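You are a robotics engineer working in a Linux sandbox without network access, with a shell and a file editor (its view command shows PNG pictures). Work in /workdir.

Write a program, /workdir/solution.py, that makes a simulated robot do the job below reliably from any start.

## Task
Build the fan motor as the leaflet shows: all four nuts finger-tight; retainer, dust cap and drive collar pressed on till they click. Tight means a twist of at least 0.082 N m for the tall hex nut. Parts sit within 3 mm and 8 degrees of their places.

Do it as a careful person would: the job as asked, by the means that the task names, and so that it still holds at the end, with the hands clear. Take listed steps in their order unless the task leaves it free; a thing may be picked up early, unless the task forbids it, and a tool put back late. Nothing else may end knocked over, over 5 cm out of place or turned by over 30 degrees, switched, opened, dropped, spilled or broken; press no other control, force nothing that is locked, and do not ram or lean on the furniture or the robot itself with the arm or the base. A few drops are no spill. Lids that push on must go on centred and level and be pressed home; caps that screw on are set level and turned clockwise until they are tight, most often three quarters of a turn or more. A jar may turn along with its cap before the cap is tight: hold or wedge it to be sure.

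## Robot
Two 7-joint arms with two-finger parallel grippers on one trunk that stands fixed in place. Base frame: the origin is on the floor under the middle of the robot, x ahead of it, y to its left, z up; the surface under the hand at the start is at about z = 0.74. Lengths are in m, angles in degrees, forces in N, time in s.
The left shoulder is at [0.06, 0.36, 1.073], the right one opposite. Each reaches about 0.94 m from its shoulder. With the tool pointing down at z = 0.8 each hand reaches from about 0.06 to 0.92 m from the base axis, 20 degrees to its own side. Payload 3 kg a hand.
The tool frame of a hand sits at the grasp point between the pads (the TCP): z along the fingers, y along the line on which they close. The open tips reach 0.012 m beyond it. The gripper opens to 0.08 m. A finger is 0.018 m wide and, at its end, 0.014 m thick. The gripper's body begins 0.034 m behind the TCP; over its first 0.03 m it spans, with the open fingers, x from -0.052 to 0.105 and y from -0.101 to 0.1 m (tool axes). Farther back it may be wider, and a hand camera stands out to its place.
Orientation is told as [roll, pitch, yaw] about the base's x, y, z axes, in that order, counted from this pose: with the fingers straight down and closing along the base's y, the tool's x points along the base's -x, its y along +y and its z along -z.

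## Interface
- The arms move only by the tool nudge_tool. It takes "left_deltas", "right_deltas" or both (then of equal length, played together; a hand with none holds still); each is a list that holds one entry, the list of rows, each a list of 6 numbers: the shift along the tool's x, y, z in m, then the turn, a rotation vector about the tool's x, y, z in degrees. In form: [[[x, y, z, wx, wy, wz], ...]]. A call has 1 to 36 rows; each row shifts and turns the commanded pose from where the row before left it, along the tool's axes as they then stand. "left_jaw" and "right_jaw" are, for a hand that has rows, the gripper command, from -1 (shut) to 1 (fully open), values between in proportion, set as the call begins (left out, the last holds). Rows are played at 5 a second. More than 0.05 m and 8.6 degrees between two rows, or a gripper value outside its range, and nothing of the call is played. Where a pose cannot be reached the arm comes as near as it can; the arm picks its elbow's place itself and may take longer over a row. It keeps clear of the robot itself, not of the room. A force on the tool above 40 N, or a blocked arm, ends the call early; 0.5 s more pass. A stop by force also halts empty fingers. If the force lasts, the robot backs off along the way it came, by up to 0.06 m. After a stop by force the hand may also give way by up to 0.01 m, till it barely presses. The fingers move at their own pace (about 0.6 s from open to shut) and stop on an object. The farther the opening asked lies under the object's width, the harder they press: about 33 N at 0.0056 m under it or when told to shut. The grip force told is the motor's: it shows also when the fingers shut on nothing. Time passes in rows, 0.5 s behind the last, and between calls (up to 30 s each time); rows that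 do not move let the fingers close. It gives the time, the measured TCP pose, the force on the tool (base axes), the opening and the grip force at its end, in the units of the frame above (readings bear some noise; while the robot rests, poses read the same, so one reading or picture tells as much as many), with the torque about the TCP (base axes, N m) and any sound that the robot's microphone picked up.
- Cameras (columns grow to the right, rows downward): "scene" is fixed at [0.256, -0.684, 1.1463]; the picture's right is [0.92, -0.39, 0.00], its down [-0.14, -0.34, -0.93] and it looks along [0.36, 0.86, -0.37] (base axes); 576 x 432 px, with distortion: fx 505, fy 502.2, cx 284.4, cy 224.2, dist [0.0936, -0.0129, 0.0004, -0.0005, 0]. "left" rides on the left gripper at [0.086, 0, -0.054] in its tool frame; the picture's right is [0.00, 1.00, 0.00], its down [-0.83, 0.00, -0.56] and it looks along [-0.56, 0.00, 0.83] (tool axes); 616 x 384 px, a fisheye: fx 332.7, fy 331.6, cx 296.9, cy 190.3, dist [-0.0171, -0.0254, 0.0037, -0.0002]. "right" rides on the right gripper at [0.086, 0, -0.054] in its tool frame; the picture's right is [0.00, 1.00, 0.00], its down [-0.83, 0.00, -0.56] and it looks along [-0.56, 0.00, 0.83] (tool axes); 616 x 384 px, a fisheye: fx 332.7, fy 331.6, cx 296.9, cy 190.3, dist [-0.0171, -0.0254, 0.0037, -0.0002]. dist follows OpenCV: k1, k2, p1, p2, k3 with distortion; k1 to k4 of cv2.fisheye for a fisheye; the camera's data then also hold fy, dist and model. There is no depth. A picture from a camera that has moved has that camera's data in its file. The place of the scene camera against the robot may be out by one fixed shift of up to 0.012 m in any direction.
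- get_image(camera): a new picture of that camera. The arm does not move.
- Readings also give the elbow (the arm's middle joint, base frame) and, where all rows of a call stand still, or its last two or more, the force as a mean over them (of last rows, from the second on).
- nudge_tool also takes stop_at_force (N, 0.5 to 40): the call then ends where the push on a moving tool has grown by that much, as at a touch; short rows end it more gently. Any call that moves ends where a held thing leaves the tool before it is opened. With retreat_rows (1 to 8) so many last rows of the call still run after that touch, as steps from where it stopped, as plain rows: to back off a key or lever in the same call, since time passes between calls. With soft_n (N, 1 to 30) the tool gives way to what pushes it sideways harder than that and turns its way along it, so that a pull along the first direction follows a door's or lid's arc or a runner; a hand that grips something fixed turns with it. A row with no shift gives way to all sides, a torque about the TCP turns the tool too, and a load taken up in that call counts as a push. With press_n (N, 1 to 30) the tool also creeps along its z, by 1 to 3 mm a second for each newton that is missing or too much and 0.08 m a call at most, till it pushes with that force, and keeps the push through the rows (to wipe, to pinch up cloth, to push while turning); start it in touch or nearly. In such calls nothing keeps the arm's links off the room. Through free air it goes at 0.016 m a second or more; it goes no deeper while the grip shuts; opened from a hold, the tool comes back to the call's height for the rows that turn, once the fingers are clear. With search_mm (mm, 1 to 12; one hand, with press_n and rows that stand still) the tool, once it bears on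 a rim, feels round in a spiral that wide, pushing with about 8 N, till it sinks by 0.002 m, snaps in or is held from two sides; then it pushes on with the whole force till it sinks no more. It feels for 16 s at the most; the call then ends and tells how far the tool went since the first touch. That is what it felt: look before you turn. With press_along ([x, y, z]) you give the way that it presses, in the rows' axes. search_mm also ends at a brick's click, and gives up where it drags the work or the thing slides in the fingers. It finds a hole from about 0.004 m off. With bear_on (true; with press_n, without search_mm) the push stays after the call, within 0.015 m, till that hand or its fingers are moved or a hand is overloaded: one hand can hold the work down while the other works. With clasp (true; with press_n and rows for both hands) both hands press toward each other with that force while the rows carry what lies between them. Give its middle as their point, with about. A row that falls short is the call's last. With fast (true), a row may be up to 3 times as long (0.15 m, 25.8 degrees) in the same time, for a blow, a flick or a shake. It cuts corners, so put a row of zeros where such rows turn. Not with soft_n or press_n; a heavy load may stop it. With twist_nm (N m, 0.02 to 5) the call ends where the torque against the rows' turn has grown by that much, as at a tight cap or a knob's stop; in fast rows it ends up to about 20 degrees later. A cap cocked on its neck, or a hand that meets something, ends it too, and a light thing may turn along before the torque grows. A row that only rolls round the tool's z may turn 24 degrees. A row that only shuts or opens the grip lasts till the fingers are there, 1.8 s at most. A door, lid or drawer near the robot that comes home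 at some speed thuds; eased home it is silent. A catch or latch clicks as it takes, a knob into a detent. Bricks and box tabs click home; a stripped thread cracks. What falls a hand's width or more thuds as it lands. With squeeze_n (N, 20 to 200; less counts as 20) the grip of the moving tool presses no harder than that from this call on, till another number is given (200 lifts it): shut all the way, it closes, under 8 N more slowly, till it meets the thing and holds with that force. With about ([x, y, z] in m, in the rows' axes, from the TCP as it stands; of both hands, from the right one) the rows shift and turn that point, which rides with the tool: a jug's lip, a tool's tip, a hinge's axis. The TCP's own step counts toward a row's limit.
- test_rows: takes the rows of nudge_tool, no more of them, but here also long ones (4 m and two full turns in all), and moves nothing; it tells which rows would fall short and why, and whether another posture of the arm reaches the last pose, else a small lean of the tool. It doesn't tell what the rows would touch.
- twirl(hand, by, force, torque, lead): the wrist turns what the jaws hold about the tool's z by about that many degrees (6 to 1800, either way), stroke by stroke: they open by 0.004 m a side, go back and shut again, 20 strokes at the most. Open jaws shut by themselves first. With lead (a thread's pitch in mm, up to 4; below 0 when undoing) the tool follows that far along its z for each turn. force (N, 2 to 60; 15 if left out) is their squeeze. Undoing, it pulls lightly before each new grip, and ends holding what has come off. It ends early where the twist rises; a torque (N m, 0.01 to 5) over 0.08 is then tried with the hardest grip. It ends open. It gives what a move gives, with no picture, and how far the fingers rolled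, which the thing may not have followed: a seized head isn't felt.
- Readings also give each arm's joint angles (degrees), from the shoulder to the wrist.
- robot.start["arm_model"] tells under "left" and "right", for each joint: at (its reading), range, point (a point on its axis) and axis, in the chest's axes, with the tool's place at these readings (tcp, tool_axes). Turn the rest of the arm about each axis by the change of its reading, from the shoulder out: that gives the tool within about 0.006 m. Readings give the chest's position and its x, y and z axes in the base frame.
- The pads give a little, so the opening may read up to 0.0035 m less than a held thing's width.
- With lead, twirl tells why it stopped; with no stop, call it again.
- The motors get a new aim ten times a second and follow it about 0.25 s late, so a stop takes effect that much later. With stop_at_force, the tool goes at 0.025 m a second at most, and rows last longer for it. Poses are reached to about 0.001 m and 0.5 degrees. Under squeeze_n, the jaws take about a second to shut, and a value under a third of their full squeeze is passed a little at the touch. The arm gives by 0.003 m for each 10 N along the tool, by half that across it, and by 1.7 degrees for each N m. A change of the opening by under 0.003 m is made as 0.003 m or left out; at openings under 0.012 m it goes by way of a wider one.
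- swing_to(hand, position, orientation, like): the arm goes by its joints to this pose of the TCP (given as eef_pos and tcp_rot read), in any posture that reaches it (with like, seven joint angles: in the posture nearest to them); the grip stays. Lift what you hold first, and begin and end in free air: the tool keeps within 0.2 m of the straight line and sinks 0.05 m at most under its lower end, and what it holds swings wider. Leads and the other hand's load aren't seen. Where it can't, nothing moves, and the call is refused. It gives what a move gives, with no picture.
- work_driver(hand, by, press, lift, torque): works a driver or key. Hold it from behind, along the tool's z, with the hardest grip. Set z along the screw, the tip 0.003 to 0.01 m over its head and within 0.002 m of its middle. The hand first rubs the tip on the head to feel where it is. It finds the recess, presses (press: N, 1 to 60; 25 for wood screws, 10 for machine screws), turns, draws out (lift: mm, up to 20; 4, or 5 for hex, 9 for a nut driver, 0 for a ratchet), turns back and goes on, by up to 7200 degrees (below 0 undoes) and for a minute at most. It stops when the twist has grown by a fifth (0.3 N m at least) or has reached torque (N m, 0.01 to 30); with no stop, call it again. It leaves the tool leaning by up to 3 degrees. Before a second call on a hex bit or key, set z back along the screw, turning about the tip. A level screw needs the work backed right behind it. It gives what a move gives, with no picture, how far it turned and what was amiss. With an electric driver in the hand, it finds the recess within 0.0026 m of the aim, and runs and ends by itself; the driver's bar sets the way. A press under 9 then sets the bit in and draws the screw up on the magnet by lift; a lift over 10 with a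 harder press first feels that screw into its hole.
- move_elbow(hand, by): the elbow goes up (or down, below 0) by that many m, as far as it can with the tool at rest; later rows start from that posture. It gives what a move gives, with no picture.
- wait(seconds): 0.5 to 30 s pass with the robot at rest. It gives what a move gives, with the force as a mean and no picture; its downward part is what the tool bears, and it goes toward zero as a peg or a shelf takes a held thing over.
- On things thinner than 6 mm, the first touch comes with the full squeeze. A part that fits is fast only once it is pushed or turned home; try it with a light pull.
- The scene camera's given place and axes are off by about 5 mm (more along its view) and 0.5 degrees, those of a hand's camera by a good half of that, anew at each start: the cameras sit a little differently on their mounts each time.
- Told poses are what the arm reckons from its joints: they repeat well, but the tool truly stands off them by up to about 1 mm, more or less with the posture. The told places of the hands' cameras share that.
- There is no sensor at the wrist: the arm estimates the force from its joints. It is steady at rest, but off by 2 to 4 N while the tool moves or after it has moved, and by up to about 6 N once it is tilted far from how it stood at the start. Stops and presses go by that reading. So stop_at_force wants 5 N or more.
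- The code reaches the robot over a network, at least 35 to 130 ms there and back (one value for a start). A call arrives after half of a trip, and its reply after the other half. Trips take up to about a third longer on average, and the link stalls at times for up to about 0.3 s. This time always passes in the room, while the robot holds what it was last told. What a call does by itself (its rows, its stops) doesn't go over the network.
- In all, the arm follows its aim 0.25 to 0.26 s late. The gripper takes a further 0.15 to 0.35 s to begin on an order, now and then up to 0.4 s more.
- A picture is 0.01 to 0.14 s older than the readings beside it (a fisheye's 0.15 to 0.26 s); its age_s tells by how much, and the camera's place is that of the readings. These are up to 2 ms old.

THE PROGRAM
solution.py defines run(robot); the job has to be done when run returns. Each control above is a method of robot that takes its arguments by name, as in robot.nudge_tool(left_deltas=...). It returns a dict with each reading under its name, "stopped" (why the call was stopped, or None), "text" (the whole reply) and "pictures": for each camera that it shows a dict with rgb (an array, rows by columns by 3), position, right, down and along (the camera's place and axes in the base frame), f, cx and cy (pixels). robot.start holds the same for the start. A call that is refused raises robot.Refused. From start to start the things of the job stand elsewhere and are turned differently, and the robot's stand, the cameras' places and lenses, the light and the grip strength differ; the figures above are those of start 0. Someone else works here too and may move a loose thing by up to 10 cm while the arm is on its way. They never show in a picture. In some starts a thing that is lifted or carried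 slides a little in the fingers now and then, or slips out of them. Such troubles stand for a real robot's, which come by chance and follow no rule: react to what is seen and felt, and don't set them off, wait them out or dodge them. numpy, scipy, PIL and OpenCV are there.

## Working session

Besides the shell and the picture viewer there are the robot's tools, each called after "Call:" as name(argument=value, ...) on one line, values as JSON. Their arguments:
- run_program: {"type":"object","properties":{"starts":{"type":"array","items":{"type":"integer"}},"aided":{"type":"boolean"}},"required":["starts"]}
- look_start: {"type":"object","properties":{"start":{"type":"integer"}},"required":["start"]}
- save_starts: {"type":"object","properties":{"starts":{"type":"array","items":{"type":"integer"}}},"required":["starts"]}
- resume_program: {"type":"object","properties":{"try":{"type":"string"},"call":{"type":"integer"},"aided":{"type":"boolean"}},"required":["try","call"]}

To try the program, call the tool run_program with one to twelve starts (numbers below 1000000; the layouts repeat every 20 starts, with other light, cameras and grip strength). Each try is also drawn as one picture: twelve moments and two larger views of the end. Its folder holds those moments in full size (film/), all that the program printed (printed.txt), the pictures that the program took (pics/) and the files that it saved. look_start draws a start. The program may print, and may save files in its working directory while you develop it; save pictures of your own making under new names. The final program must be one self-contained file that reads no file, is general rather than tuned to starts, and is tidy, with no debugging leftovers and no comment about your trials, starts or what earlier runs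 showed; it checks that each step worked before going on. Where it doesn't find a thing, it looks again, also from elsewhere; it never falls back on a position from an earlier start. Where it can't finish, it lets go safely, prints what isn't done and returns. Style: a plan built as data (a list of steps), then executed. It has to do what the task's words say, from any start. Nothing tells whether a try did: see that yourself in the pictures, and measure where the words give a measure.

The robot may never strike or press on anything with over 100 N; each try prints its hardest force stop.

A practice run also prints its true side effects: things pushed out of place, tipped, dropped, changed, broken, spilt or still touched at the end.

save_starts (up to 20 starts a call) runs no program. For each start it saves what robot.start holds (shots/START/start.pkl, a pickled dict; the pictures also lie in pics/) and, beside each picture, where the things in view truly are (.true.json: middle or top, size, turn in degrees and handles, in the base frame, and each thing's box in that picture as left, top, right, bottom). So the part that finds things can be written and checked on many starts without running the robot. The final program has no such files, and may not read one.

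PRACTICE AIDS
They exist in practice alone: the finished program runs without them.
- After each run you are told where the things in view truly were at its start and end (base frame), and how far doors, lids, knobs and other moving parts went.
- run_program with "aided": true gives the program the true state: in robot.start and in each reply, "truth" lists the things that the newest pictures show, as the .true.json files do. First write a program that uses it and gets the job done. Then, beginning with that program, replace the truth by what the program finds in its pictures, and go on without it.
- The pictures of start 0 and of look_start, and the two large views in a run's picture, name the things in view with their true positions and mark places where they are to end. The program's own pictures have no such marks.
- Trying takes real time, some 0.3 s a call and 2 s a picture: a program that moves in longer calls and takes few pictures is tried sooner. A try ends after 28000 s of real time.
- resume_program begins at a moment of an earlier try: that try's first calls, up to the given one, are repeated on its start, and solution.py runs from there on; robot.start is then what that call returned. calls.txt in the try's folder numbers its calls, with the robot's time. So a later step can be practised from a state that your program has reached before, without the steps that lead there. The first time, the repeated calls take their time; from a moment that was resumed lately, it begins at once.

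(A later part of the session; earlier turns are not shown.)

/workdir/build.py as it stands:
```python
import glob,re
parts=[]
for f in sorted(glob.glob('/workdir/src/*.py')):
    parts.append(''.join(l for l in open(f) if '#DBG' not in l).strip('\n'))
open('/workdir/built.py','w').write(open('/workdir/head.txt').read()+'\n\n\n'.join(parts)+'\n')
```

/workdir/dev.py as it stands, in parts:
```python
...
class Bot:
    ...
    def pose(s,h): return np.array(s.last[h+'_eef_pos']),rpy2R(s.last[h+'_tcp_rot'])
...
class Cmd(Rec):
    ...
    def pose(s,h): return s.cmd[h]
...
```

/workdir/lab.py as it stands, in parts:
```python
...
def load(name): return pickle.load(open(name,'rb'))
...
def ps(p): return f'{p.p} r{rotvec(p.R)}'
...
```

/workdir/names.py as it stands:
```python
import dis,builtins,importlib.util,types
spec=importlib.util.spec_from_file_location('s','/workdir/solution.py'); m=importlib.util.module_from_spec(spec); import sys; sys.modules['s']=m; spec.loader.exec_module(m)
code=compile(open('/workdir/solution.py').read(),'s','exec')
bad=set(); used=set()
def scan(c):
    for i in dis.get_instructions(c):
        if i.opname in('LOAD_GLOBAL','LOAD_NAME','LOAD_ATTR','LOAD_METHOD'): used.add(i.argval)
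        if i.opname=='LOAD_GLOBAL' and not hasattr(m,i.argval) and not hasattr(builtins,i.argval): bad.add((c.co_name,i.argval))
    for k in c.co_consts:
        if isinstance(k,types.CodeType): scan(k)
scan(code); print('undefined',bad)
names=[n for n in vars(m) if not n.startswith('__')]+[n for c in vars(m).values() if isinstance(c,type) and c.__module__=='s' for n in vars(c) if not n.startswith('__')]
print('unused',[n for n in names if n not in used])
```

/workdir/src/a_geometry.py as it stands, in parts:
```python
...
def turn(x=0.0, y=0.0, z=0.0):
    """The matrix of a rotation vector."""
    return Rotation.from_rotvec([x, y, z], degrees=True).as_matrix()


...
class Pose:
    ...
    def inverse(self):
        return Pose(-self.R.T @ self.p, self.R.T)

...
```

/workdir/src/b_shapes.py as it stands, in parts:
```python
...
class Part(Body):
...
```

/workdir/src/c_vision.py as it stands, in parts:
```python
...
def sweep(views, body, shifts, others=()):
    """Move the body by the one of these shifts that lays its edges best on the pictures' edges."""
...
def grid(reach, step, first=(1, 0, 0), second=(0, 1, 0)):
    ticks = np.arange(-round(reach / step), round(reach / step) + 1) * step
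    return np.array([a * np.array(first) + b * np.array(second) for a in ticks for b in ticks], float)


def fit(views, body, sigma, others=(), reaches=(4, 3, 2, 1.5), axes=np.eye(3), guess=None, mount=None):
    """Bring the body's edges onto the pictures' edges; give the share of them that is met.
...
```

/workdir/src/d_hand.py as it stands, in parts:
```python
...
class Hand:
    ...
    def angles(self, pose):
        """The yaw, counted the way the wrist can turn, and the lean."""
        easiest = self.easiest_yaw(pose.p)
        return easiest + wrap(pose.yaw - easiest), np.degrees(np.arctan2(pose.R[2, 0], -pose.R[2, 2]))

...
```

```bash
cd /workdir && cp v/sol039.py solution.py; for d in runs/041_*; do echo $d; grep -h "^calibrate\|^level" $d/log.txt | cut -c1-200; done
```

```text
runs/041_start102
calibrate left base 0.84 [686.72 -50.29 747.8 ] r[  0.19  -0.07 179.88] [-0.39 -2.48  0.05] [-2.59 -1.17  0.66] r[-0.36  0.01  0.55]
calibrate right base 0.76 [687.05 -49.48 750.14] r[  0.21  -0.25 179.61] [-7.13 -2.16  6.28] [-1.38  1.5   9.46] r[-0.19 -0.24  0.04]
level 748.0 [686.71 -50.27 748.  ] r[  0.22  -0.12 179.89] [-2.63 -0.96  0.55] r[-0.32  0.02  0.55]
level 748.0 [687.13 -49.28 748.  ] r[  0.05  -0.43 179.58] [-1.4  -0.25 10.59] r[-0.39 -0.21  0.1 ]
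runs/041_start103
calibrate right bell 0.91 [677.17  -0.12 755.71] r[-0.04 -0.04  0.08] [-0.83 -0.67 -4.33] [-0.84  2.58 -2.7 ] r[-0.12  0.05  0.04]
calibrate left base 0.79 [686.9  150.09 747.67] r[ 0.13  0.16 -0.02] [ 0.59 -1.99  1.09] [-0.91 -1.67  0.77] r[-0.12 -0.32 -0.04]
level 747.9063762673301 [677.17  -0.12 755.71] r[-0.05 -0.06  0.07] [-0.83  2.55 -2.69] r[-0.13  0.04  0.05]
level 747.9063762673301 [686.88 150.09 747.91] r[ 0.14  0.2  -0.01] [-0.89 -1.37  0.64] r[-0.07 -0.33 -0.05]
runs/041_start117
calibrate right base 0.8 [587.12  50.29 747.77] r[-0.14  0.11 -0.03] [1.69 2.08 1.21] [ 1.3  -2.84  0.37] r[-0.15  0.24 -0.01]
calibrate left base 0.78 [586.89  50.14 747.62] r[ 0.02  0.16 -0.16] [-2.67  0.99  2.18] [0.53 0.48 3.69] r[-0.07  0.13  0.27]
level 747.7690525869651 [587.12  50.29 747.77] r[-0.14  0.12 -0.03] [ 1.31 -2.84  0.37] r[-0.15  0.24 -0.01]
level 747.7690525869651 [586.88  50.15 747.77] r[ 0.05  0.2  -0.15] [0.5  0.62 3.62] r[-0.05  0.13  0.27]
runs/041_start76
calibrate right base 0.86 [636.5   50.36 747.83] r[-0.03  0.08 -0.04] [ 3.49  0.97 -2.53] [-0.23 -2.55 -3.65] r[-0.24  0.35  0.15]
calibrate left base 0.74 [637.55  50.18 749.08] r[0.07 0.12 0.27] [0.15 2.48 1.68] [ 1.26 -1.99  1.5 ] r[-0.23  0.38 -0.2 ]
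level 748.0 [636.5   50.36 748.  ] r[-0.05  0.1  -0.03] [-0.25 -2.33 -3.74] r[-0.2   0.35  0.15]
level 748.0 [637.58  50.13 748.  ] r[-0.01  0.09  0.22] [ 1.29 -2.92  2.1 ] r[-0.35  0.37 -0.21]
runs/041_start82
calibrate left base 0.78 [686.84 -49.72 747.77] r[ 0.08  0.16 -0.09] [-1.56 -1.78  2.5 ] [-1.47 -1.32  3.23] r[-0.3  -0.11  0.32]
calibrate right base 0.79 [687.51 -49.45 747.76] r[ 0.   -0.09  0.27] [-0.58 -1.18  4.76] [-2.32 -2.85  4.52] r[-0.15  0.35 -0.21]
level 747.7712966818691 [686.84 -49.71 747.77] r[ 0.08  0.17 -0.09] [-1.47 -1.33  3.23] r[-0.3  -0.11  0.32]
level 747.7712966818691 [687.51 -49.45 747.77] r[-0.   -0.1   0.28] [-2.3  -2.85  4.51] r[-0.15  0.35 -0.22]
runs/041_start93
calibrate left base 0.8 [586.87 -50.   747.31] r[  0.28  -0.04 179.99] [-1.37  0.98 -1.07] [0.59 0.74 0.41] r[-0.17  0.12 -0.01]
calibrate right base 0.81 [586.94 -50.4  747.01] r[  0.09   0.11 179.87] [-1.7  -0.17  0.17] [ 0.17 -0.18  1.5 ] r[-0.36 -0.1  -0.08]
level 747.3075576536193 [586.87 -50.   747.31] r[  0.3   -0.05 179.99] [0.6  0.75 0.42] r[-0.17  0.12 -0.01]
level 747.3075576536193 [586.92 -50.42 747.31] r[  0.11   0.15 179.88] [0.14 0.17 1.31] r[-0.3  -0.09 -0.1 ]
```

```bash
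cd /workdir && ls && wc -l src/*.py && python build.py && python names.py && wc -l built.py && diff <(cat solution.py) built.py | head -200
```

```text
__pycache__
build.py
built.py
calsol.py
data.py
dev.py
devsol.py
ed1.py
ed10.py
ed11.py
ed2.py
ed3.py
ed4.py
ed5.py
ed6.py
ed7.py
ed8.py
ed9.py
ex.py
fit.py
head.txt
lab.py
m1.py
m2.py
m3.py
m4.py
m5.py
m6.py
m7.py
m8.py
m9.py
names.py
pics
recon.py
rep.py
runs
shots
sl.sh
solution.py
src
src_030
src_031
src_033
src_036
src_037
src_039
start0
t1.out
t1.py
t10.py
t11.py
t12.py
t13.py
t14.out
t14.py
t15.py
t16.py
t17.py
t18.py
t19.py
t2.py
t20.py
t21.py
t22.out
t22.py
t23.py
t24.py
t25.py
t26.py
t27.py
t28.py
t29.py
t3.py
t30.py
t31.py
t32.py
t33.py
t34.py
t35.py
t36.py
t37.py
t38.py
t39.py
t4.py
t40.py
t41.py
t42.py
t43.py
t44.py
t45.py
t46.py
t5.py
t6.py
t7.py
t8.py
t9.py
tl.sh
until.txt
v
x.pkl
x.png
y.png
z.png
  182 src/a_geometry.py
   69 src/b_shapes.py
  163 src/c_vision.py
  171 src/d_hand.py
  221 src/e_bench.py
  135 src/f_room.py
  106 src/g_motor.py
  649 src/h_fitter.py
 1696 total
undefined set()
unused ['run']
1684 built.py
745c745
<             ways, floors = [turn(z=way) for way in range(0, 360, 8)], [0.0, -MAT_THICKNESS]
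---
>             ways, floors = [turn(z=way) for way in range(0, 360, 8)], [0.0] + [-MAT_THICKNESS] * bool(inset < 85)
746a747,748
>             if inset > 0:  # or it leans on something
>                 turns += [way @ turn(y=tilt) for way in ways for tilt in (40, 52, 64, 76, 88, 114, 128)]
887,888c889,891
< def held_by_ends(load):
<     return abs(load.pose.R[1, 2]) > 0.7
---
> def held_askew(load):
>     """Whether a fallen part is pinched other than square across; it can then only be carried as it lies."""
>     return load.kind.lying > 0 and abs(load.pose.R[1, 2]) > 0.35
893c896
<     if held_by_ends(load):
---
>     if held_askew(load):
913c916
<     if part.name == "rotor" and tilt >= 60:
---
>     if part.name == "rotor" and tilt > 20:
918c921
<     if part.name != "rotor" and kind.lying and tilt >= 60:  # by its ends
---
>     if part.name != "rotor" and kind.lying and tilt >= 60:  # askew, or by its ends
920,921c923,924
<         for yaw in along + np.array([-90, 90]):
<             yield part.middle, part.prisms[0].z1 - part.prisms[0].z0, yaw, face
---
>         for yaw in (along + half + skew for half in (0, 180) for skew in range(30, 151, 15)):
>             yield part.middle, np.ptp(part.corners @ tool(yaw)[:, 1]), yaw, face
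948c951
<                 cost += -0.7 * choices if choices else 60
---
>                 cost += -0.7 * choices if choices else 60 + 15 * held_askew(load)
950c953
<             yield Grasp(pose, width, opening, proper, bool(choices), cost)
---
>             yield Grasp(pose, min(width, kind.width) if held_askew(load) else width, opening, proper, bool(choices), cost)
1377c1380
<         flat = lean_now if held_by_ends(load) else plumb_lean(load) - np.sign(plumb_lean(load) - lean_now) * load.kind.lying
---
>         flat = lean_now if held_askew(load) else plumb_lean(load) - np.sign(plumb_lean(load) - lean_now) * load.kind.lying
1411a1415
>         self.bench.stale |= held_askew(hand.load)  # it may have turned between the pads
```

```bash
cd /workdir && cat src/h_fitter.py | sed -n 1,260p
```

```text
# ---------------------------------------------------------------- the work

MAT_LEVEL = 748.0  # about; the cameras measure it
HOVER = 137.0  # the height of the TCP above the mat for a look at the motor
HOME_GAP = 2.8  # how far above its seat a part may seem to be
SURVEY_YAWS = (0, 50, -50)
MOUNT_PLAY = (3, 3, 3, 0.3, 0.3, 0.3)  # how far a hand's camera may be off its told place
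PECKS = [(0, 0), (-0.7, 0), (0.7, 0), (0, 0.7), (0, -0.7), *circle(1.3, 8)]
NUT_STROKE = 0.8 / 6  # how far a sixth of a turn takes a nut down
NUT_FREE_STROKES = 32  # so many leave a nut still loose
NUT_OPENING, NUT_TIPS, NUT_SINK, NUT_SQUEEZE = 21, 73.0, 6.8, 28


class Fitter:
    def __init__(self, robot):
        self.hands = [Hand(robot, name) for name in ("left", "right")]
        self.bench = self.motor = None
        self.strays = set()  # the names of the parts that have gone missing on their way

    # ------------------------------------------------------------ moving about

    def room(self, without=None, trim=0):
        return Room(self.bench.fixed, [self.motor.body, *(part for part in self.bench.parts if part is not without)], trim)

    def make_way(self, hand):
        """Send the other hand home."""
        for other in self.hands:
            if other is not hand and np.linalg.norm(other.aim.p - other.home.p) > 30:
                self.travel(other, other.home)

    def reaches(self, hand, pose):
        self.make_way(hand)
        return hand.reaches(pose)

    @staticmethod
    def go_freely(hand, *goals, **options):
        if not hand.go(*goals, **options):
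            raise Trouble(f"the {hand.name} arm was stopped on its way: {hand.reply['stopped']}")

    def cross(self, hand, goal, opening=None):
        """Go up and across till the hand is over the goal."""
        start, turned = hand.aim, np.abs(np.subtract(hand.angles(hand.aim), hand.angles(goal))).max()
        count = int(max(np.linalg.norm((goal.p - start.p)[:2]) / 30, turned / 7.5)) + 1
        path = [hand.between(start, goal, share) for share in np.linspace(0, 1, count + 1)]
        if self.motor:
            height = self.room().travel_height(path, max(hand.opening, opening or 0), hand.load)
        else:
            height = MAT_LEVEL + 140
        path = [Pose([*pose.p[:2], max(height, pose.p[2])], pose.R) for pose in path]
        if path[0].p[2] > start.p[2] + 1:
            self.go_freely(hand, path[0], pace=20)
        self.go_freely(hand, *path[1:], pace=45, opening=opening)

    def travel(self, hand, goal, opening=None):
        """Go up, across and down to the goal, once the other hand is out of the way."""
        if goal is not hand.home:
            self.make_way(hand)
        self.cross(hand, goal, opening)
        if hand.twisted or np.linalg.norm((hand.pose.p - goal.p)[:2]) > 6:
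            log('UNTWIST', hand.name, hand.read('joint angles'), hand.pose.p - goal.p)  #DBG
            self.cross(hand, hand.home)
            hand.untwist()
            self.cross(hand, goal)
            log('untwisted', hand.read('joint angles'), hand.pose.p - goal.p)  #DBG
        self.go_freely(hand, goal, pace=20, rest=2)
        if np.linalg.norm(hand.pose.p - goal.p) > 1.3:
            hand.take_stock()
            hand.go(goal, rest=2)

    def clear_height(self, hand):
        """How high above the mat the TCP has to be for the hand and its load to clear the motor."""
        return self.motor.top + 12 + (hand.load.pose.p[2] if hand.load else TIP)

    def rise(self, hand, height):
        """Go straight up till the TCP is this high above the mat."""
        hand.shift(vec(z=max(0, self.bench.mat.p[2] + height - hand.aim.p[2])), pace=10, rest=3)

    # ------------------------------------------------------------ finding things

    def find_bench(self):
        views = []
        for ahead, height in ((470, 1050), (380, 1100), (580, 1100)):
            for hand in self.hands:
                self.travel(hand, Pose([ahead, 50 + 200 * hand.side, height], tool(0)), opening=20)
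                views.append(hand.look())
                hand.mat_colour = views[-1].greenest()
            mat = find_mat(views, MAT_LEVEL)
            if mat:
                self.bench = Bench(*mat)
                return
        raise Trouble("the mat is not in sight")

    def photograph(self, yaw):
        """Pictures from all over the mat."""
        mat, (deep, wide), views = self.bench.mat, self.bench.half, []
        for hand in sorted(self.hands, key=lambda hand: -np.linalg.norm(hand.aim.p - hand.home.p)):
            lanes = [y for y in np.linspace(50 - wide, wide - 50, 5) if (mat.out([0, y, 0])[1] > 0) == (hand.side > 0)]
            for k, y in enumerate(sorted(lanes, key=lambda y: y * hand.side)):
                for x, lean in ((90, 20), (200, 10), (290, 0))[::-1 if k % 2 else 1]:
                    self.travel(hand, Pose(mat.out([x - deep, y, 152]), tool(yaw, lean)), opening=20)
                    views.append(hand.look())
        return views

    def calibrate(self, hand, part):
        """Learn how the camera sits on the hand, and where the part truly is, by looking at it from all sides."""
        bearing, views, places = heading(part.pose.p - hand.shoulder), [], []
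        for twist, lean, height in ((0, 0, 152), (95, 0, 112), (95, 25, 117), (0, -20, 122), (0, 0, 112), (-95, 0, 112), (-95, 25, 117)):
            goal = Pose([*part.pose.p[:2], MAT_LEVEL + height], tool(bearing + twist, lean))
            if views:
                hand.go(hand.between(hand.aim, goal, 0.5), goal, rest=3)
            else:
                self.travel(hand, goal)
            views.append(hand.look())
            seen = Part(part.name, part.pose)
            sweep(views[-1:], seen, grid(16, 1))
            fit(views[-1:], seen, (8, 8, 8, 0.05, 0.05, 3), reaches=(8, 6, 4, 3, 2))
            places.append(seen.pose.p)
        equations = np.vstack([np.c_[np.eye(3), -view.tcp.R] for view in views])
        place, shift = np.linalg.lstsq(equations, np.concatenate(places), rcond=None)[0].reshape(2, 3)
        part.pose, hand.mount = Pose(place, turn(z=seen.pose.yaw)), hand.mount.moved(shift)
        share = fit(views, part, (20, 20, 20, 0.2, 0.2, 5), reaches=(8, 6, 4, 3, 2, 1.5, 1.5), mount=MOUNT_PLAY)
        log('calibrate', hand.name, part.name, round(share, 2), ps(part.pose), shift, ps(hand.told_mount.inverse() * hand.mount))  #DBG
        if share < 0.5:
            raise Trouble(f"the {hand.name} camera can't make out the {part.name}")
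        return views, Part(part.name, part.pose)

    @staticmethod
    def agree_on_level(calibrations):
        """The level of the mat. A camera's height is the weakest part of its calibration, so both are set to that level."""
        lifts = [PEG_HEIGHT * (part.pose.p[2] > MAT_LEVEL + PEG_HEIGHT / 2) for _, part in calibrations]
        level = np.median([MAT_LEVEL, *(part.pose.p[2] - lift for (_, part), lift in zip(calibrations, lifts))])
        for (views, part), lift in zip(calibrations, lifts):
            resting = Pose([*part.pose.p[:2], level + lift], part.pose.R)
            fit(views, part, (20, 20, 0.005, 0.2, 0.2, 5), guess=resting, mount=MOUNT_PLAY)
            log('level', level, ps(part.pose), ps(views[0].hand.told_mount.inverse() * views[0].hand.mount))  #DBG
        return level

    def prepare(self):
        """Find the mat and the base, calibrate the cameras, and find the parts."""
        self.find_bench()
        views = []
        for yaw in SURVEY_YAWS:
            views += self.photograph(yaw)
            self.bench = Bench(*(find_mat(views, MAT_LEVEL) or (self.bench.mat, self.bench.half)))
            self.bench.survey(views, {"base": 1, "bell": 1}, eyes=1)
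            landmarks = self.bench.parts
            if landmarks and landmarks[0].name == "base":
                break
        else:
            raise Trouble("the base is not in sight")
        base, calibrations = landmarks[0], []
        for hand in sorted(self.hands, key=lambda hand: -np.linalg.norm(base.pose.p - hand.shoulder)):
            near = np.linalg.norm((base.pose.p - hand.shoulder)[:2]) < 760
            calibrations.append(self.calibrate(hand, base if near else landmarks[-1]))
        level = self.agree_on_level(calibrations)
        self.motor = Motor(Pose([*base.pose.p[:2], level], turn(z=wrap(base.pose.yaw, 180))))
        self.bench = Bench(*find_mat(views, level))
        self.take_inventory(views)

    def close_views(self, point):
        """Pictures of a place from close by and from several sides."""
        hand, room, views = min(self.hands, key=lambda hand: np.linalg.norm(point - hand.shoulder)), self.room(), []
        bearing = heading(point - hand.shoulder)
        for twist in (-70, 0, 70):
            for lean, short in ((0, 0), (-25, 40), (-30, 90)):
                pose = Pose(point + turn(z=bearing) @ (-short, 0, 60), tool(bearing + twist, lean))
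                pose = pose.moved(vec(z=max(0, 15 - room.gap(pose, 40))))
                if hand.may_reach(pose) and self.reaches(hand, pose):
                    self.travel(hand, pose.moved(vec(z=35)), opening=40)
                    hand.go(pose, pace=5, rest=3, stop_at_force=10)
                    views.append(hand.look())
                    break
        return views

    def take_inventory(self, views):
        """Find the parts that are still needed; those that are tipped, unclear or on the mat's edge get a closer look."""
        wanted, visited = self.motor.wanted, []
        self.bench.survey(views, wanted, [self.motor.body])
        for _ in range(3):
            doubtful = [part for part in self.bench.parts
                        if (part.pose.tilt > 2 or part.score < 0.6 or abs(self.bench.inset(part.middle)) < part.radius)
                        and all(np.linalg.norm(part.middle - place) > 25 for place in visited)]
            if not doubtful:
                break
            log('doubtful', [(p.name, p.middle.round().tolist(), round(p.pose.tilt), round(heading(p.pose.R[:, 2])), round(p.score, 2)) for p in doubtful])  #DBG
            visited += [part.middle for part in doubtful]
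            views = views + [view for part in doubtful for view in self.close_views(part.middle)]
            self.bench.survey(views, wanted, [self.motor.body])
            log('after', [(p.name, p.middle.round().tolist(), round(p.pose.tilt), round(heading(p.pose.R[:, 2])), round(p.score, 2)) for p in self.bench.parts if min(np.linalg.norm(p.middle - v) for v in visited) < 25])  #DBG
        log('inventory', wanted - Counter(p.name for p in self.bench.parts), '; '.join('%s %d,%d,%d /%d %.2f' % (p.name, *p.middle.round(), p.pose.tilt, p.score) for p in self.bench.parts)); keep('survey', (views, self.bench, self.motor))  #DBG

    def short_of(self, step):
        """Whether fewer parts of the step's kind are known than are still needed."""
        return sum(part.name == step.name and part.score > 0.55 for part in self.bench.parts) < self.motor.wanted[step.name]

    def search_motor(self, step):
        views = [view for y in (-44, 44) for view in self.close_views(self.motor.pose.out([0, y, 20]))]
        self.bench.search_on(self.motor.body, views, step.name)
        keep('onmotor', (views, self.bench, self.motor))  #DBG

    # ------------------------------------------------------------ taking and putting down

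    def fitting_yaw(self, hand, step):
        """The tool's yaw for a step; for a nut, the one at which a stroke begins. None if the hand can't do it."""
        stand = self.motor.stand
        if step.finish == "screw":
            spoke = wrap(stand.yaw + heading(step.at), 180)
            strokes = [(spoke + half + 30, spoke + half - 30) for half in (0, 180)]
        else:
            strokes = [(wrap(stand.yaw, 90),)]
        for yaws in strokes:
            if all(hand.may_reach(Pose(stand.out([*step.at, 60]), tool(yaw)), 778, 153) for yaw in yaws):
                return yaws[0] + wrap(self.motor.pose.yaw - stand.yaw)
        return None

    def fitters(self, step):
        return [hand for hand in self.hands if self.fitting_yaw(hand, step) is not None]

    def ways_to_take(self, part, step, proper, trim=0):
        """Pairs of hand and grasp, the best first."""
        hands, room, motor, ways = self.fitters(step) if proper else self.hands, self.room(part, trim), self.motor.body, []

        def usable(pose):
            eye = pose.out(hands[0].mount.p) + vec(z=55)
            return any(hand.may_reach(pose) for hand in hands) and not motor.hides(part.middle[None], eye, -5)[0]

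        for grasp in grasps(part, room, proper, usable):
            for hand in (hand for hand in hands if hand.may_reach(grasp.pose)):
                effort = abs(hand.angles(grasp.pose)[0]) / 50 + max(0, hand.stretch(grasp.pose) - 740) / 15
                effort += 10 * room.hides(part, grasp.pose.out(hand.mount.p))
                ways.append((grasp.cost + effort + np.linalg.norm(hand.aim.p - part.pose.p) / 300, hand, grasp))
        return [(hand, grasp) for _, hand, grasp in sorted(ways, key=lambda way: way[0])]

    def choose(self, step):
        """A part for the step with a hand and a grasp for it. Parts near the motor go first, while it is low."""
        parts = [part for part in self.bench.parts if part.name == step.name]
        parts.sort(key=lambda part: (part.score < 0.55, np.linalg.norm(part.pose.p - self.motor.pose.p)))
        for trim, part, proper in product((0, 2, 4), parts, (True, False)):
            for hand, grasp in self.ways_to_take(part, step, proper, trim)[:25]:
                if self.reaches(hand, grasp.pose):
                    return part, hand, grasp
        return None

    def fetch(self, step):
        """The hand that then holds a part for the step, upright and in the proper grasp."""
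        survey_yaws = iter(2 * SURVEY_YAWS)
        for _ in range(12):
            if step.name in self.strays and self.short_of(step):
                self.search_motor(step)
            choice = self.choose(step)
            if choice:
                part, hand, grasp = choice
                log('CHOICE', part.name, part.middle, round(part.pose.tilt), hand.name, np.round(hand.angles(grasp.pose)), grasp.proper, round(grasp.cost, 1))  #DBG
                self.pick(hand, part, grasp)
                if hand.load and grasp.proper and hand.steady:
                    return hand
                if hand.load:
                    self.put_down(hand, step)
            if not choice or self.bench.stale:
                yaw = next(survey_yaws, None)
```

```bash
cd /workdir && cat src/c_vision.py; cat lab.py; cat t45.py
```

```text
# ---------------------------------------------------------------- pictures, and fitting shapes to them

def disc(radius):
    return cv2.getStructuringElement(cv2.MORPH_ELLIPSE, (2 * int(radius) + 1,) * 2)


class View:
    """A picture of a hand camera, placed by the hand's pose and the camera's mount."""

    def __init__(self, picture, hand):
        self.rgb, self.hand, self.tcp = picture["rgb"], hand, hand.pose
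        self.focal = np.array([picture["f"], picture["fy"]], float)
        self.centre = np.array([picture["cx"], picture["cy"]], float)
        self.dist = np.array(picture["dist"], float)
        self.fingers = Body(finger_shapes(hand.opening), self.tcp)

    @property
    def camera(self):
        return self.tcp * self.hand.mount

    @property
    @lru_cache(maxsize=8)
    def tones(self):
        """The picture, smoothed, with its grain evened out. It takes much memory, so only the latest few are kept."""
        return cv2.GaussianBlur(np.sqrt(self.rgb.astype(np.float32) + 8), (0, 0), 0.7)

    def raw_colours(self, where=...):
        """Redness, blueness and lightness of these pixels, as logarithms."""
        red, green, blue = np.moveaxis(2 * np.log(self.tones[where]), -1, 0)
        return np.stack([red - green, blue - green, (red + green + blue) / 3], -1)

    def greenest(self):
        """The raw colour of the greenest tenth of the picture."""
        colours = cv2.blur(self.raw_colours(), (9, 9)).reshape(-1, 3)
        return np.median(colours[np.argsort(colours[:, :2].max(1))[:len(colours) // 10]], axis=0)

    @cached_property
    def mat_colour(self):
        """The raw colour of the mat in this picture."""
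        colours, usual = self.raw_colours(), self.hand.mat_colour
        mat = np.linalg.norm(colours[..., :2] - usual[:2], axis=-1) < 0.14
        return np.median(colours[mat], axis=0) if mat.mean() > 0.02 else usual

    def colours(self, where=...):
        """The colours counted from the mat's, which rids them of the camera's cast and exposure."""
        return self.raw_colours(where) - self.mat_colour

    def project(self, points):
        local = self.camera.into(points)
        radius = np.hypot(local[..., 0], local[..., 1]) + 1e-9
        angle = np.minimum(np.arctan2(radius, local[..., 2]), 1.4)
        bent = angle * np.polyval([*self.dist[::-1], 1], angle ** 2)
        return local[..., :2] * (bent / radius)[..., None] * self.focal + self.centre

    def holds(self, pixels, border=4):
        size = np.array(self.rgb.shape[1::-1])
        inside = ((pixels > border) & (pixels < size - 1 - border)).all(-1)
        return inside & (np.linalg.norm((pixels - self.centre) / self.focal, axis=-1) < 0.93)

    def shows(self, point):
        return self.holds(self.project(point), 25) and not self.fingers.hides(point[None], self.camera.p, -6)[0]

    def cover(self, bodies, margin=0):
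        """An image that is 1 where these bodies show."""
        image = np.zeros(self.rgb.shape[:2], np.float32)
        for body in bodies:
            for prism in body.prisms:
                cv2.fillConvexPoly(image, cv2.convexHull(np.int32(np.round(self.project(body.pose.out(prism.corners))))), 1)
        return cv2.dilate(image, disc(margin))

    def outline(self, body, others=()):
        """The body's edge points in sight: in space, in the picture, and their normals there."""
        eye = self.camera.p
        points, directions = body.edges(eye)
        pixels = self.project(points)
        seen = self.holds(pixels)
        for other in (self.fingers, *others):
            seen &= ~other.hides(points, eye, skin=-0.4)
        along = unit(self.project(points + 0.1 * directions) - pixels)
        return points[seen], pixels[seen], np.c_[-along[:, 1], along[:, 0]][seen]

    def steps(self, pixels, normals):
        """How sharply the colour changes across the normals at these pixels."""
        along = np.stack([-normals[..., 1], normals[..., 0]], -1)
        change = sum(sample(self.tones, pixels + k * along + normals / 2)
                     - sample(self.tones, pixels + k * along - normals / 2) for k in (-1, 0, 1))
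        return np.linalg.norm(change, axis=-1) / 3

    def nearest_edges(self, pixels, normals, reach):
        """How far along each normal the likeliest edge lies, and how clear it is (0 to 1)."""
        offsets = np.arange(-reach, reach + 0.01, 0.25)
        steps = self.steps(pixels[:, None] + offsets[:, None] * normals[:, None], normals[:, None])
        left, middle, right = steps[:, :-2], steps[:, 1:-1], steps[:, 2:]
        peaks = middle * ((middle >= left) & (middle >= right))
        best = np.arange(len(pixels)), (peaks * np.exp(-(offsets[1:-1] / reach) ** 2)).argmax(1)
        fine = (left - right)[best] / np.minimum(2 * (left - 2 * middle + right)[best], -1e-6)
        return offsets[1:-1][best[1]] + 0.25 * np.clip(fine, -1, 1), np.clip((peaks[best] - 0.1) / 0.4, 0, 1)


def sample(image, pixels):
    grid = pixels.reshape(len(pixels), -1, 2).astype(np.float32)
    values = cv2.remap(image, grid[..., 0], grid[..., 1], cv2.INTER_LINEAR, borderMode=cv2.BORDER_REPLICATE)
    return values.reshape(pixels.shape[:-1] + image.shape[2:])


def sweep(views, body, shifts, others=()):
    """Move the body by the one of these shifts that lays its edges best on the pictures' edges."""
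    total, count = np.zeros(len(shifts)), 1
    for view in views:
        points, _, normals = view.outline(body, others)
        if len(points):
            every = len(points) // 120 + 1
            points, normals = points[::every], normals[::every]
            pixels = view.project(shifts[:, None] + points)
            steps = view.steps(pixels, normals[None])
            total += (steps / (steps + 0.4)).sum(1)
            count += len(points)
    body.pose = body.pose.moved(shifts[total.argmax()])
    return total.max() / count


def grid(reach, step, first=(1, 0, 0), second=(0, 1, 0)):
    ticks = np.arange(-round(reach / step), round(reach / step) + 1) * step
    return np.array([a * np.array(first) + b * np.array(second) for a in ticks for b in ticks], float)


def fit(views, body, sigma, others=(), reaches=(4, 3, 2, 1.5), axes=np.eye(3), guess=None, mount=None):
    """Bring the body's edges onto the pictures' edges; give the share of them that is met.

    sigma tells how far the pose may stray from guess: three shifts, then three turns, in `axes`.
    With mount (six such figures), the mount of the views' camera is fitted too.
    """
    guess, hand, share = guess or body.pose, views[0].hand, 0.0
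    stiffness = 0.6 / np.r_[sigma, mount if mount else []]
    for reach in reaches:
        slopes, misses, clear = [], [], []
        for view in views:
            points, pixels, normals = view.outline(body, others)
            if not len(points):
                continue
            miss, weight = view.nearest_edges(pixels, normals, reach + 0.25)
            pull = np.stack([((view.project(points + 0.01 * e) - pixels) * normals).sum(1) / 0.01 for e in np.eye(3)], 1)
            columns = [pull @ axes, np.radians(np.cross(points - body.pose.p, pull)) @ axes]
            if mount:
                columns += [-pull @ view.tcp.R, -np.radians(np.cross(points - view.camera.p, pull)) @ view.tcp.R]
            slopes.append(np.hstack(columns))
            misses.append(miss)
            clear.append(weight)
        if not slopes:
            return 0.0
        slopes, misses, clear = np.vstack(slopes), np.concatenate(misses), np.concatenate(clear)
        strayed = np.r_[(body.pose.p - guess.p) @ axes, rotvec(body.pose.R @ guess.R.T) @ axes]
        if mount:
            strayed = np.r_[strayed, hand.mount.p - hand.told_mount.p, rotvec(hand.mount.R @ hand.told_mount.R.T)]
        step = np.zeros(len(strayed))
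        for _ in range(8):
            weighted = slopes.T * (clear / (1 + ((misses - slopes @ step) / (reach / 3)) ** 2))
            step = np.linalg.solve(weighted @ slopes + np.diag(stiffness ** 2), weighted @ misses - stiffness ** 2 * strayed)
        body.pose = Pose(body.pose.p + axes @ step[:3], turn(*axes @ step[3:6]) @ body.pose.R)
        if mount:
            hand.mount = Pose(hand.mount.p + step[6:9], turn(*step[9:]) @ hand.mount.R)
        share = float(np.mean(np.minimum(2 * clear, 1) * (np.abs(misses - slopes @ step) < 0.8)))
    return share
"""development helpers (not part of the solution)"""
import glob,pickle,time,os,sys,json
for f in sorted(glob.glob('/workdir/src/*.py')): exec(compile(open(f).read(),f,'exec'))
np.set_printoptions(precision=2,suppress=True,linewidth=200)
LOG=None
def log(*a):
    global LOG
    LOG=LOG or open('log.txt','w'); print(*a,file=LOG,flush=True)
class Tap:
    """logs every call"""
    def __init__(s,r): 
        s.r=r; s.lastmove=0; s.truth=None; s.start=dict(r.start); s.Refused=r.Refused; s.n=0; s.t0=time.time()
        if len(s.start.get('pictures',{}))<3: s.start['pictures']=load('/workdir/shots/0/start.pkl')['pictures']
    def __getattr__(s,name):
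        def f(**k):
            r=getattr(s.r,name)(**k); s.n+=1
            if name=='nudge_tool': s.lastmove=s.n
            if r.get('truth') and name=='get_image': s.truth=r['truth']
            if name not in('get_image','test_rows'):
                for h in('left','right'):
                    if h+'_deltas' in k or k.get('hand')==h:
                        o={a:(round(b,2) if isinstance(b,float) else b) for a,b in k.items() if not a.endswith('deltas') and a!='hand'}
                        ex=[(a+': '+str(v))[:200] for a,v in r.items() if not a.startswith(('left_','right_','chest')) and a not in('t','text','stopped','truth','pictures') and 'joints allow' not in a and 'stops so far' not in a]
                        log(' #%d'%s.n,h[0],name if name!='nudge_tool' else '',np.round(np.array(r[h+'_eef_pos'])*1000,1).tolist(),r[h+'_tcp_rot'],'F',r[h+'_contact_force'],'Mz',r[h+'_moment'][2],'o',round(r[h+'_opening']*1000,1),r[h+'_finger_force'],o or '',ex or '')
            return r
        return f
def overlay(view,bodies,others=(),r=None,size=400,at=None):
    uv=np.vstack([view.outline(b,[o for o in list(others)+list(bodies) if o is not b])[1] for b in bodies]) if bodies else np.zeros((0,2))
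    if at is not None: m=np.round(view.project(at))
    elif len(uv): m=np.round((uv.min(0)+uv.max(0))/2)
    else: m=np.array([308,192.]); r=r or 190
    r=r or int((uv.max(0)-uv.min(0)).max()/2+12)
    im=cv2.getRectSubPix(np.ascontiguousarray(view.rgb),(2*r+1,2*r+1),(float(m[0]),float(m[1])))
    im=cv2.resize((255*(im/255.)**.7).astype(np.uint8),(size,size),interpolation=cv2.INTER_CUBIC); k=size/(2*r+1)
    for u in ((uv-m+r+.5)*k-.5): cv2.circle(im,(int(round(u[0])),int(round(u[1]))),1,(255,0,255),-1)
    return np.ascontiguousarray(im[::-1,::-1])
from dev import sheet
def dump(name,obj): pickle.dump(obj,open(name,'wb'))
def load(name): return pickle.load(open(name,'rb'))
def _gs(s): d=dict(s.__dict__); d.pop('robot',None); d['reply']={k:v for k,v in d['reply'].items() if k!='pictures'}; return d
Hand.__getstate__=_gs
def _vg(s): d=dict(s.__dict__); d.pop('tones',None); d.pop('colours',None); return d
def _vs(s,d): s.__dict__.update({k:v for k,v in d.items() if k not in("tones","colours")})
View.__getstate__=_vg; View.__setstate__=_vs
def ps(p): return f'{p.p} r{rotvec(p.R)}'
SHOWN=[]; NSHOW=[0]; TAP=[None]; NKEEP=Counter()
def show(tag,view,bodies,others=(),r=None):
    try: im=overlay(view,bodies,others,r,size=260)
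    except Exception as e: log('show failed',e); return
    NSHOW[0]+=1; n=TAP[0].n if TAP[0] else 0
    if len(SHOWN)==24: SHOWN.clear()
    cv2.putText(im,f'#{n} {tag}',(3,14),cv2.FONT_HERSHEY_SIMPLEX,0.5,(255,255,0),1,cv2.LINE_AA); SHOWN.append(im)
    ims=SHOWN+[np.zeros_like(im)]*(-len(SHOWN)%6)
    k=(NSHOW[0]-1)//24
    cv2.imwrite(f'ov{k:02d}.jpg',np.vstack([np.hstack(ims[i:i+6]) for i in range(0,len(ims),6)])[:,:,::-1],[1,88])
    os.makedirs('vw',exist_ok=True); dump(f'vw/{n}_{tag.replace(" ","_")}.pkl',(view,bodies,list(others)))
    log('   [ov%02d]'%k)
def keep(tag,obj):
    NKEEP[tag]+=1; dump(f'{tag}{NKEEP[tag]}.pkl',obj)
def checkpoint(fitter):
    k=len(fitter.motor.built); dump(f'ck{k}.pkl',(fitter,TAP[0].lastmove)); log('CK',k,TAP[0].lastmove)
def main(robot):
    tap=TAP[0]=Tap(robot)
    if os.path.exists('/workdir/resume.txt'):
        fitter,n=load(open('/workdir/resume.txt').read().strip()); tap.n=n
        for h in fitter.hands: h.robot=tap
        fitter.prepare=lambda:None
        globals()['Fitter']=lambda r:fitter
        Fitter0.__getstate__=lambda s:{k:v for k,v in s.__dict__.items() if k!='prepare'}
        Fitter0.__reduce__=lambda s:(mkfitter,(),s.__getstate__())
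        if os.path.exists('/workdir/hook.py'): exec(open('/workdir/hook.py').read(),dict(globals(),fitter=fitter,tap=tap))
    if os.path.exists('/workdir/adopt.pkl'):
        mounts,(mp,mR),built,(bp,bR),half=load('/workdir/adopt.pkl'); fitter=Fitter0(tap)
        for h in fitter.hands:
            a,b,h.mat_colour=mounts[h.name]; h.told_mount,h.mount=Pose(*a),Pose(*b)
        fitter.motor=Motor(Pose(mp,mR)); fitter.motor.built=PLAN[:built]; fitter.bench=Bench(Pose(bp,bR),half); fitter.bench.fixed[:]=790
        Fitter0.prepare=lambda s:s.take_inventory(s.photograph(0))
        globals()['Fitter']=lambda r:fitter; globals()['checkpoint']=lambda f:None; globals()['UNTIL']=int(open('/workdir/until.txt').read())
    run(tap)
Fitter0=Fitter
def mkfitter(): return Fitter0.__new__(Fitter0)
def _ms(s,d): s.__dict__.update(d); s.__dict__.setdefault('stand',s.pose)
Motor.__setstate__=_ms
def _hs(s,d):
    s.__dict__.update(d); s.__dict__.setdefault('missed',[]); s.__dict__.setdefault('mat_colour',np.float32([-0.28,-0.22,4.7]))
Hand.__setstate__=_hs
def _ps(s,d): s.__dict__.update(d); s.kind=KINDS[s.name]
Part.__setstate__=_ps
from recon import *
import __main__; __main__.FH=FH
d,built,x,y,yaw=sys.argv[1],*map(float,sys.argv[2:6])
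hands,V,M,B=load(f'v/{d}.pkl'); L=list(V.values())
for k in(17,24):
    part=Part('base',Pose([*M.pose.p[:2],748.1],M.pose.R)); fit(L[k:k+7],part,(20,20,.005,.2,.2,5),mount=MOUNT_PLAY,guess=part.pose)
t=lambda p:(p.p,p.R); B.mat.p[2]=748.1
pickle.dump(({n:(t(h.told_mount),t(h.mount),h.mat_colour) for n,h in hands.items()},(np.array([x,y,748.1]),turn(z=yaw)),int(built),t(B.mat),B.half),open('adopt.pkl','wb'))
```

```bash
cd /workdir && cat > t47.py <<'E'
from lab import *
import copy
for s in sys.argv[1:]:
    D=load(f'runs/041_start{s}/cal.pkl')
    tr=[t for t in D['truth'] if 'base' in str(t.get('name',''))] if D.get('truth') else None
    print('==',s,tr)
    for views,name,p,yaw,m in D['cal']:
        hand=views[0].hand
        print(hand.name,name,p,round(yaw,2),ps(hand.told_mount.inverse()*(m if isinstance(m,Pose) else Pose(*m))))
        hand.mount=m if isinstance(m,Pose) else Pose(*m)
        part=Part(name,Pose(p,turn(z=yaw)))
        for v in views:
            q=Part(name,part.pose)
            sh0=fit([v],Part(name,part.pose),(1e-3,)*6,reaches=(1.5,))
            sw=sweep([v],q,grid(6,.5))
            sh=fit([v],q,(8,8,8,.05,.05,3),reaches=(4,3,2,1.5))
            print('   ',np.round(hand.angles(v.tcp)),'share %.2f'%sh0,'free %.2f'%sh,q.pose.p-p,round(q.pose.yaw-yaw,2))
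E
python t47.py 102 76 117 82
```

```text
== 102 []
left base [686.72 -50.29 747.8 ] -180.12 [-2.59 -1.17  0.66] r[-0.36  0.01  0.55]
    [-33.  -0.] share 0.83 free 0.82 [ 0.04 -0.06 -0.25] 0.09
    [62.  0.] share 0.79 free 0.79 [0.02 0.1  0.1 ] -0.08
    [62. 25.] share 0.87 free 0.88 [ 0.05 -0.07  0.23] -0.06
    [-33. -20.] share 0.83 free 0.86 [ 0.14 -0.21 -0.28] 0.05
    [-33.   0.] share 0.85 free 0.84 [ 0.09  0.1  -0.2 ] 0.0
    [-128.    0.] share 0.90 free 0.92 [ 0.08 -0.09 -0.01] -0.02
    [-128.   25.] share 0.79 free 0.78 [0.09 0.16 0.7 ] 0.11
right base [687.05 -49.48 750.14] -180.39 [-1.38  1.5   9.46] r[-0.19 -0.24  0.04]
    [26.  0.] share 0.73 free 0.76 [ 0.12  0.24 -0.23] -0.11
    [121.   0.] share 0.79 free 0.84 [ 0.19 -0.38  0.98] -0.01
    [121.  25.] share 0.71 free 0.80 [ 0.25 -0.38  0.38] -0.02
    [ 26. -20.] share 0.82 free 0.87 [ 0.14  0.03 -0.42] -0.17
    [26.  0.] share 0.76 free 0.80 [0.21 0.01 0.02] -0.06
    [-69.   0.] share 0.71 free 0.75 [-0.13 -0.03 -0.22] -0.12
    [-69.  25.] share 0.75 free 0.76 [0.06 0.04 0.44] 0.18
== 76 []
right base [636.5   50.36 747.83] -0.04 [-0.23 -2.55 -3.65] r[-0.24  0.35  0.15]
    [35.  0.] share 0.84 free 0.86 [-0.02 -0.09 -0.42] 0.04
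    [130.   0.] share 0.88 free 0.89 [ 0.12 -0.09  0.3 ] 0.03
    [130.  25.] share 0.88 free 0.88 [ 0.15 -0.01  0.46] -0.04
    [ 35. -20.] share 0.87 free 0.92 [ 0.34  0.23 -0.57] -0.06
    [35. -0.] share 0.85 free 0.88 [ 0.04  0.17 -0.  ] 0.03
    [-60.   0.] share 0.83 free 0.85 [ 0.07 -0.14 -0.08] 0.16
    [-60.  25.] share 0.86 free 0.86 [-0.01  0.08  0.44] -0.04
left base [637.55  50.18 749.08] 0.27 [ 1.26 -1.99  1.5 ] r[-0.23  0.38 -0.2 ]
    [-28.  -0.] share 0.73 free 0.74 [ 0.13 -0.09 -0.35] -0.01
    [67.  0.] share 0.68 free 0.69 [-0.05 -0.16 -0.1 ] -0.04
    [67. 25.] share 0.71 free 0.80 [0.05 0.19 0.44] -0.15
    [-28. -20.] share 0.77 free 0.79 [ 0.14 -0.1  -0.01] 0.01
    [-28.  -0.] share 0.72 free 0.76 [ 0.1   0.04 -0.48] 0.02
    [-123.    0.] share 0.77 free 0.76 [ 0.07 -0.02  0.2 ] -0.01
    [-123.   25.] share 0.73 free 0.71 [0.09 0.16 0.42] 0.05
== 117 []
right base [587.12  50.29 747.77] -0.03 [ 1.3  -2.84  0.37] r[-0.15  0.24 -0.01]
    [38.  0.] share 0.82 free 0.84 [ 0.05  0.02 -0.2 ] 0.01
    [133.   0.] share 0.84 free 0.83 [ 0.15 -0.14  0.37] -0.01
    [133.  25.] share 0.81 free 0.83 [0.19 0.02 0.52] 0.08
    [ 38. -20.] share 0.83 free 0.86 [ 0.34  0.17 -0.42] 0.0
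    [38. -0.] share 0.80 free 0.84 [-0.24  0.07 -0.07] 0.01
    [-57.   0.] share 0.70 free 0.72 [ 0.04 -0.09  0.05] 0.08
    [-57.  25.] share 0.80 free 0.81 [0.02 0.04 0.35] 0.01
left base [586.89  50.14 747.62] -0.16 [0.53 0.48 3.69] r[-0.07  0.13  0.27]
    [-30.  -0.] share 0.76 free 0.76 [ 0.1   0.01 -0.31] 0.03
    [65.  0.] share 0.71 free 0.75 [ 0.24  0.03 -0.21] -0.13
    [64. 25.] share 0.79 free 0.80 [-0.09 -0.05  0.6 ] -0.07
    [-30. -20.] share 0.75 free 0.81 [ 0.24 -0.12 -0.46] -0.05
    [-30.  -0.] share 0.80 free 0.80 [ 0.14  0.04 -0.3 ] -0.01
    [-125.    0.] share 0.80 free 0.84 [ 0.08 -0.06  0.39] -0.03
    [-125.   25.] share 0.84 free 0.80 [0.08 0.17 0.55] 0.14
== 82 []
left base [686.84 -49.72 747.77] -0.09 [-1.47 -1.32  3.23] r[-0.3  -0.11  0.32]
    [-33.  -0.] share 0.77 free 0.78 [-0.01 -0.12 -0.21] -0.0
    [62.  0.] share 0.73 free 0.76 [ 0.15 -0.06  0.16] -0.02
    [62. 25.] share 0.81 free 0.81 [-0.04 -0.01  0.29] -0.15
    [-33. -20.] share 0.77 free 0.80 [ 0.21  0.01 -0.33] -0.0
    [-33.   0.] share 0.80 free 0.81 [ 0.13 -0.09 -0.4 ] 0.04
    [-128.    0.] share 0.84 free 0.86 [-0.02 -0.1   0.13] 0.03
    [-128.   25.] share 0.77 free 0.76 [0.26 0.08 0.76] -0.13
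right base [687.51 -49.45 747.76] 0.27 [-2.32 -2.85  4.52] r[-0.15  0.35 -0.21]
    [26.  0.] share 0.77 free 0.80 [ 0.05 -0.02 -0.52] 0.05
    [121.   0.] share 0.74 free 0.88 [0.29 0.19 0.45] 0.08
    [121.  25.] share 0.83 free 0.84 [ 0.06 -0.27  0.52] -0.09
    [ 27. -20.] share 0.84 free 0.88 [ 0.1   0.23 -0.24] 0.07
    [26. -0.] share 0.74 free 0.81 [-0.25 -0.09  0.02] 0.08
    [-69.   0.] share 0.76 free 0.79 [ 0.03 -0.19  0.02] -0.01
    [-68.  25.] share 0.83 free 0.87 [ 0.05 -0.03  0.32] -0.05
```

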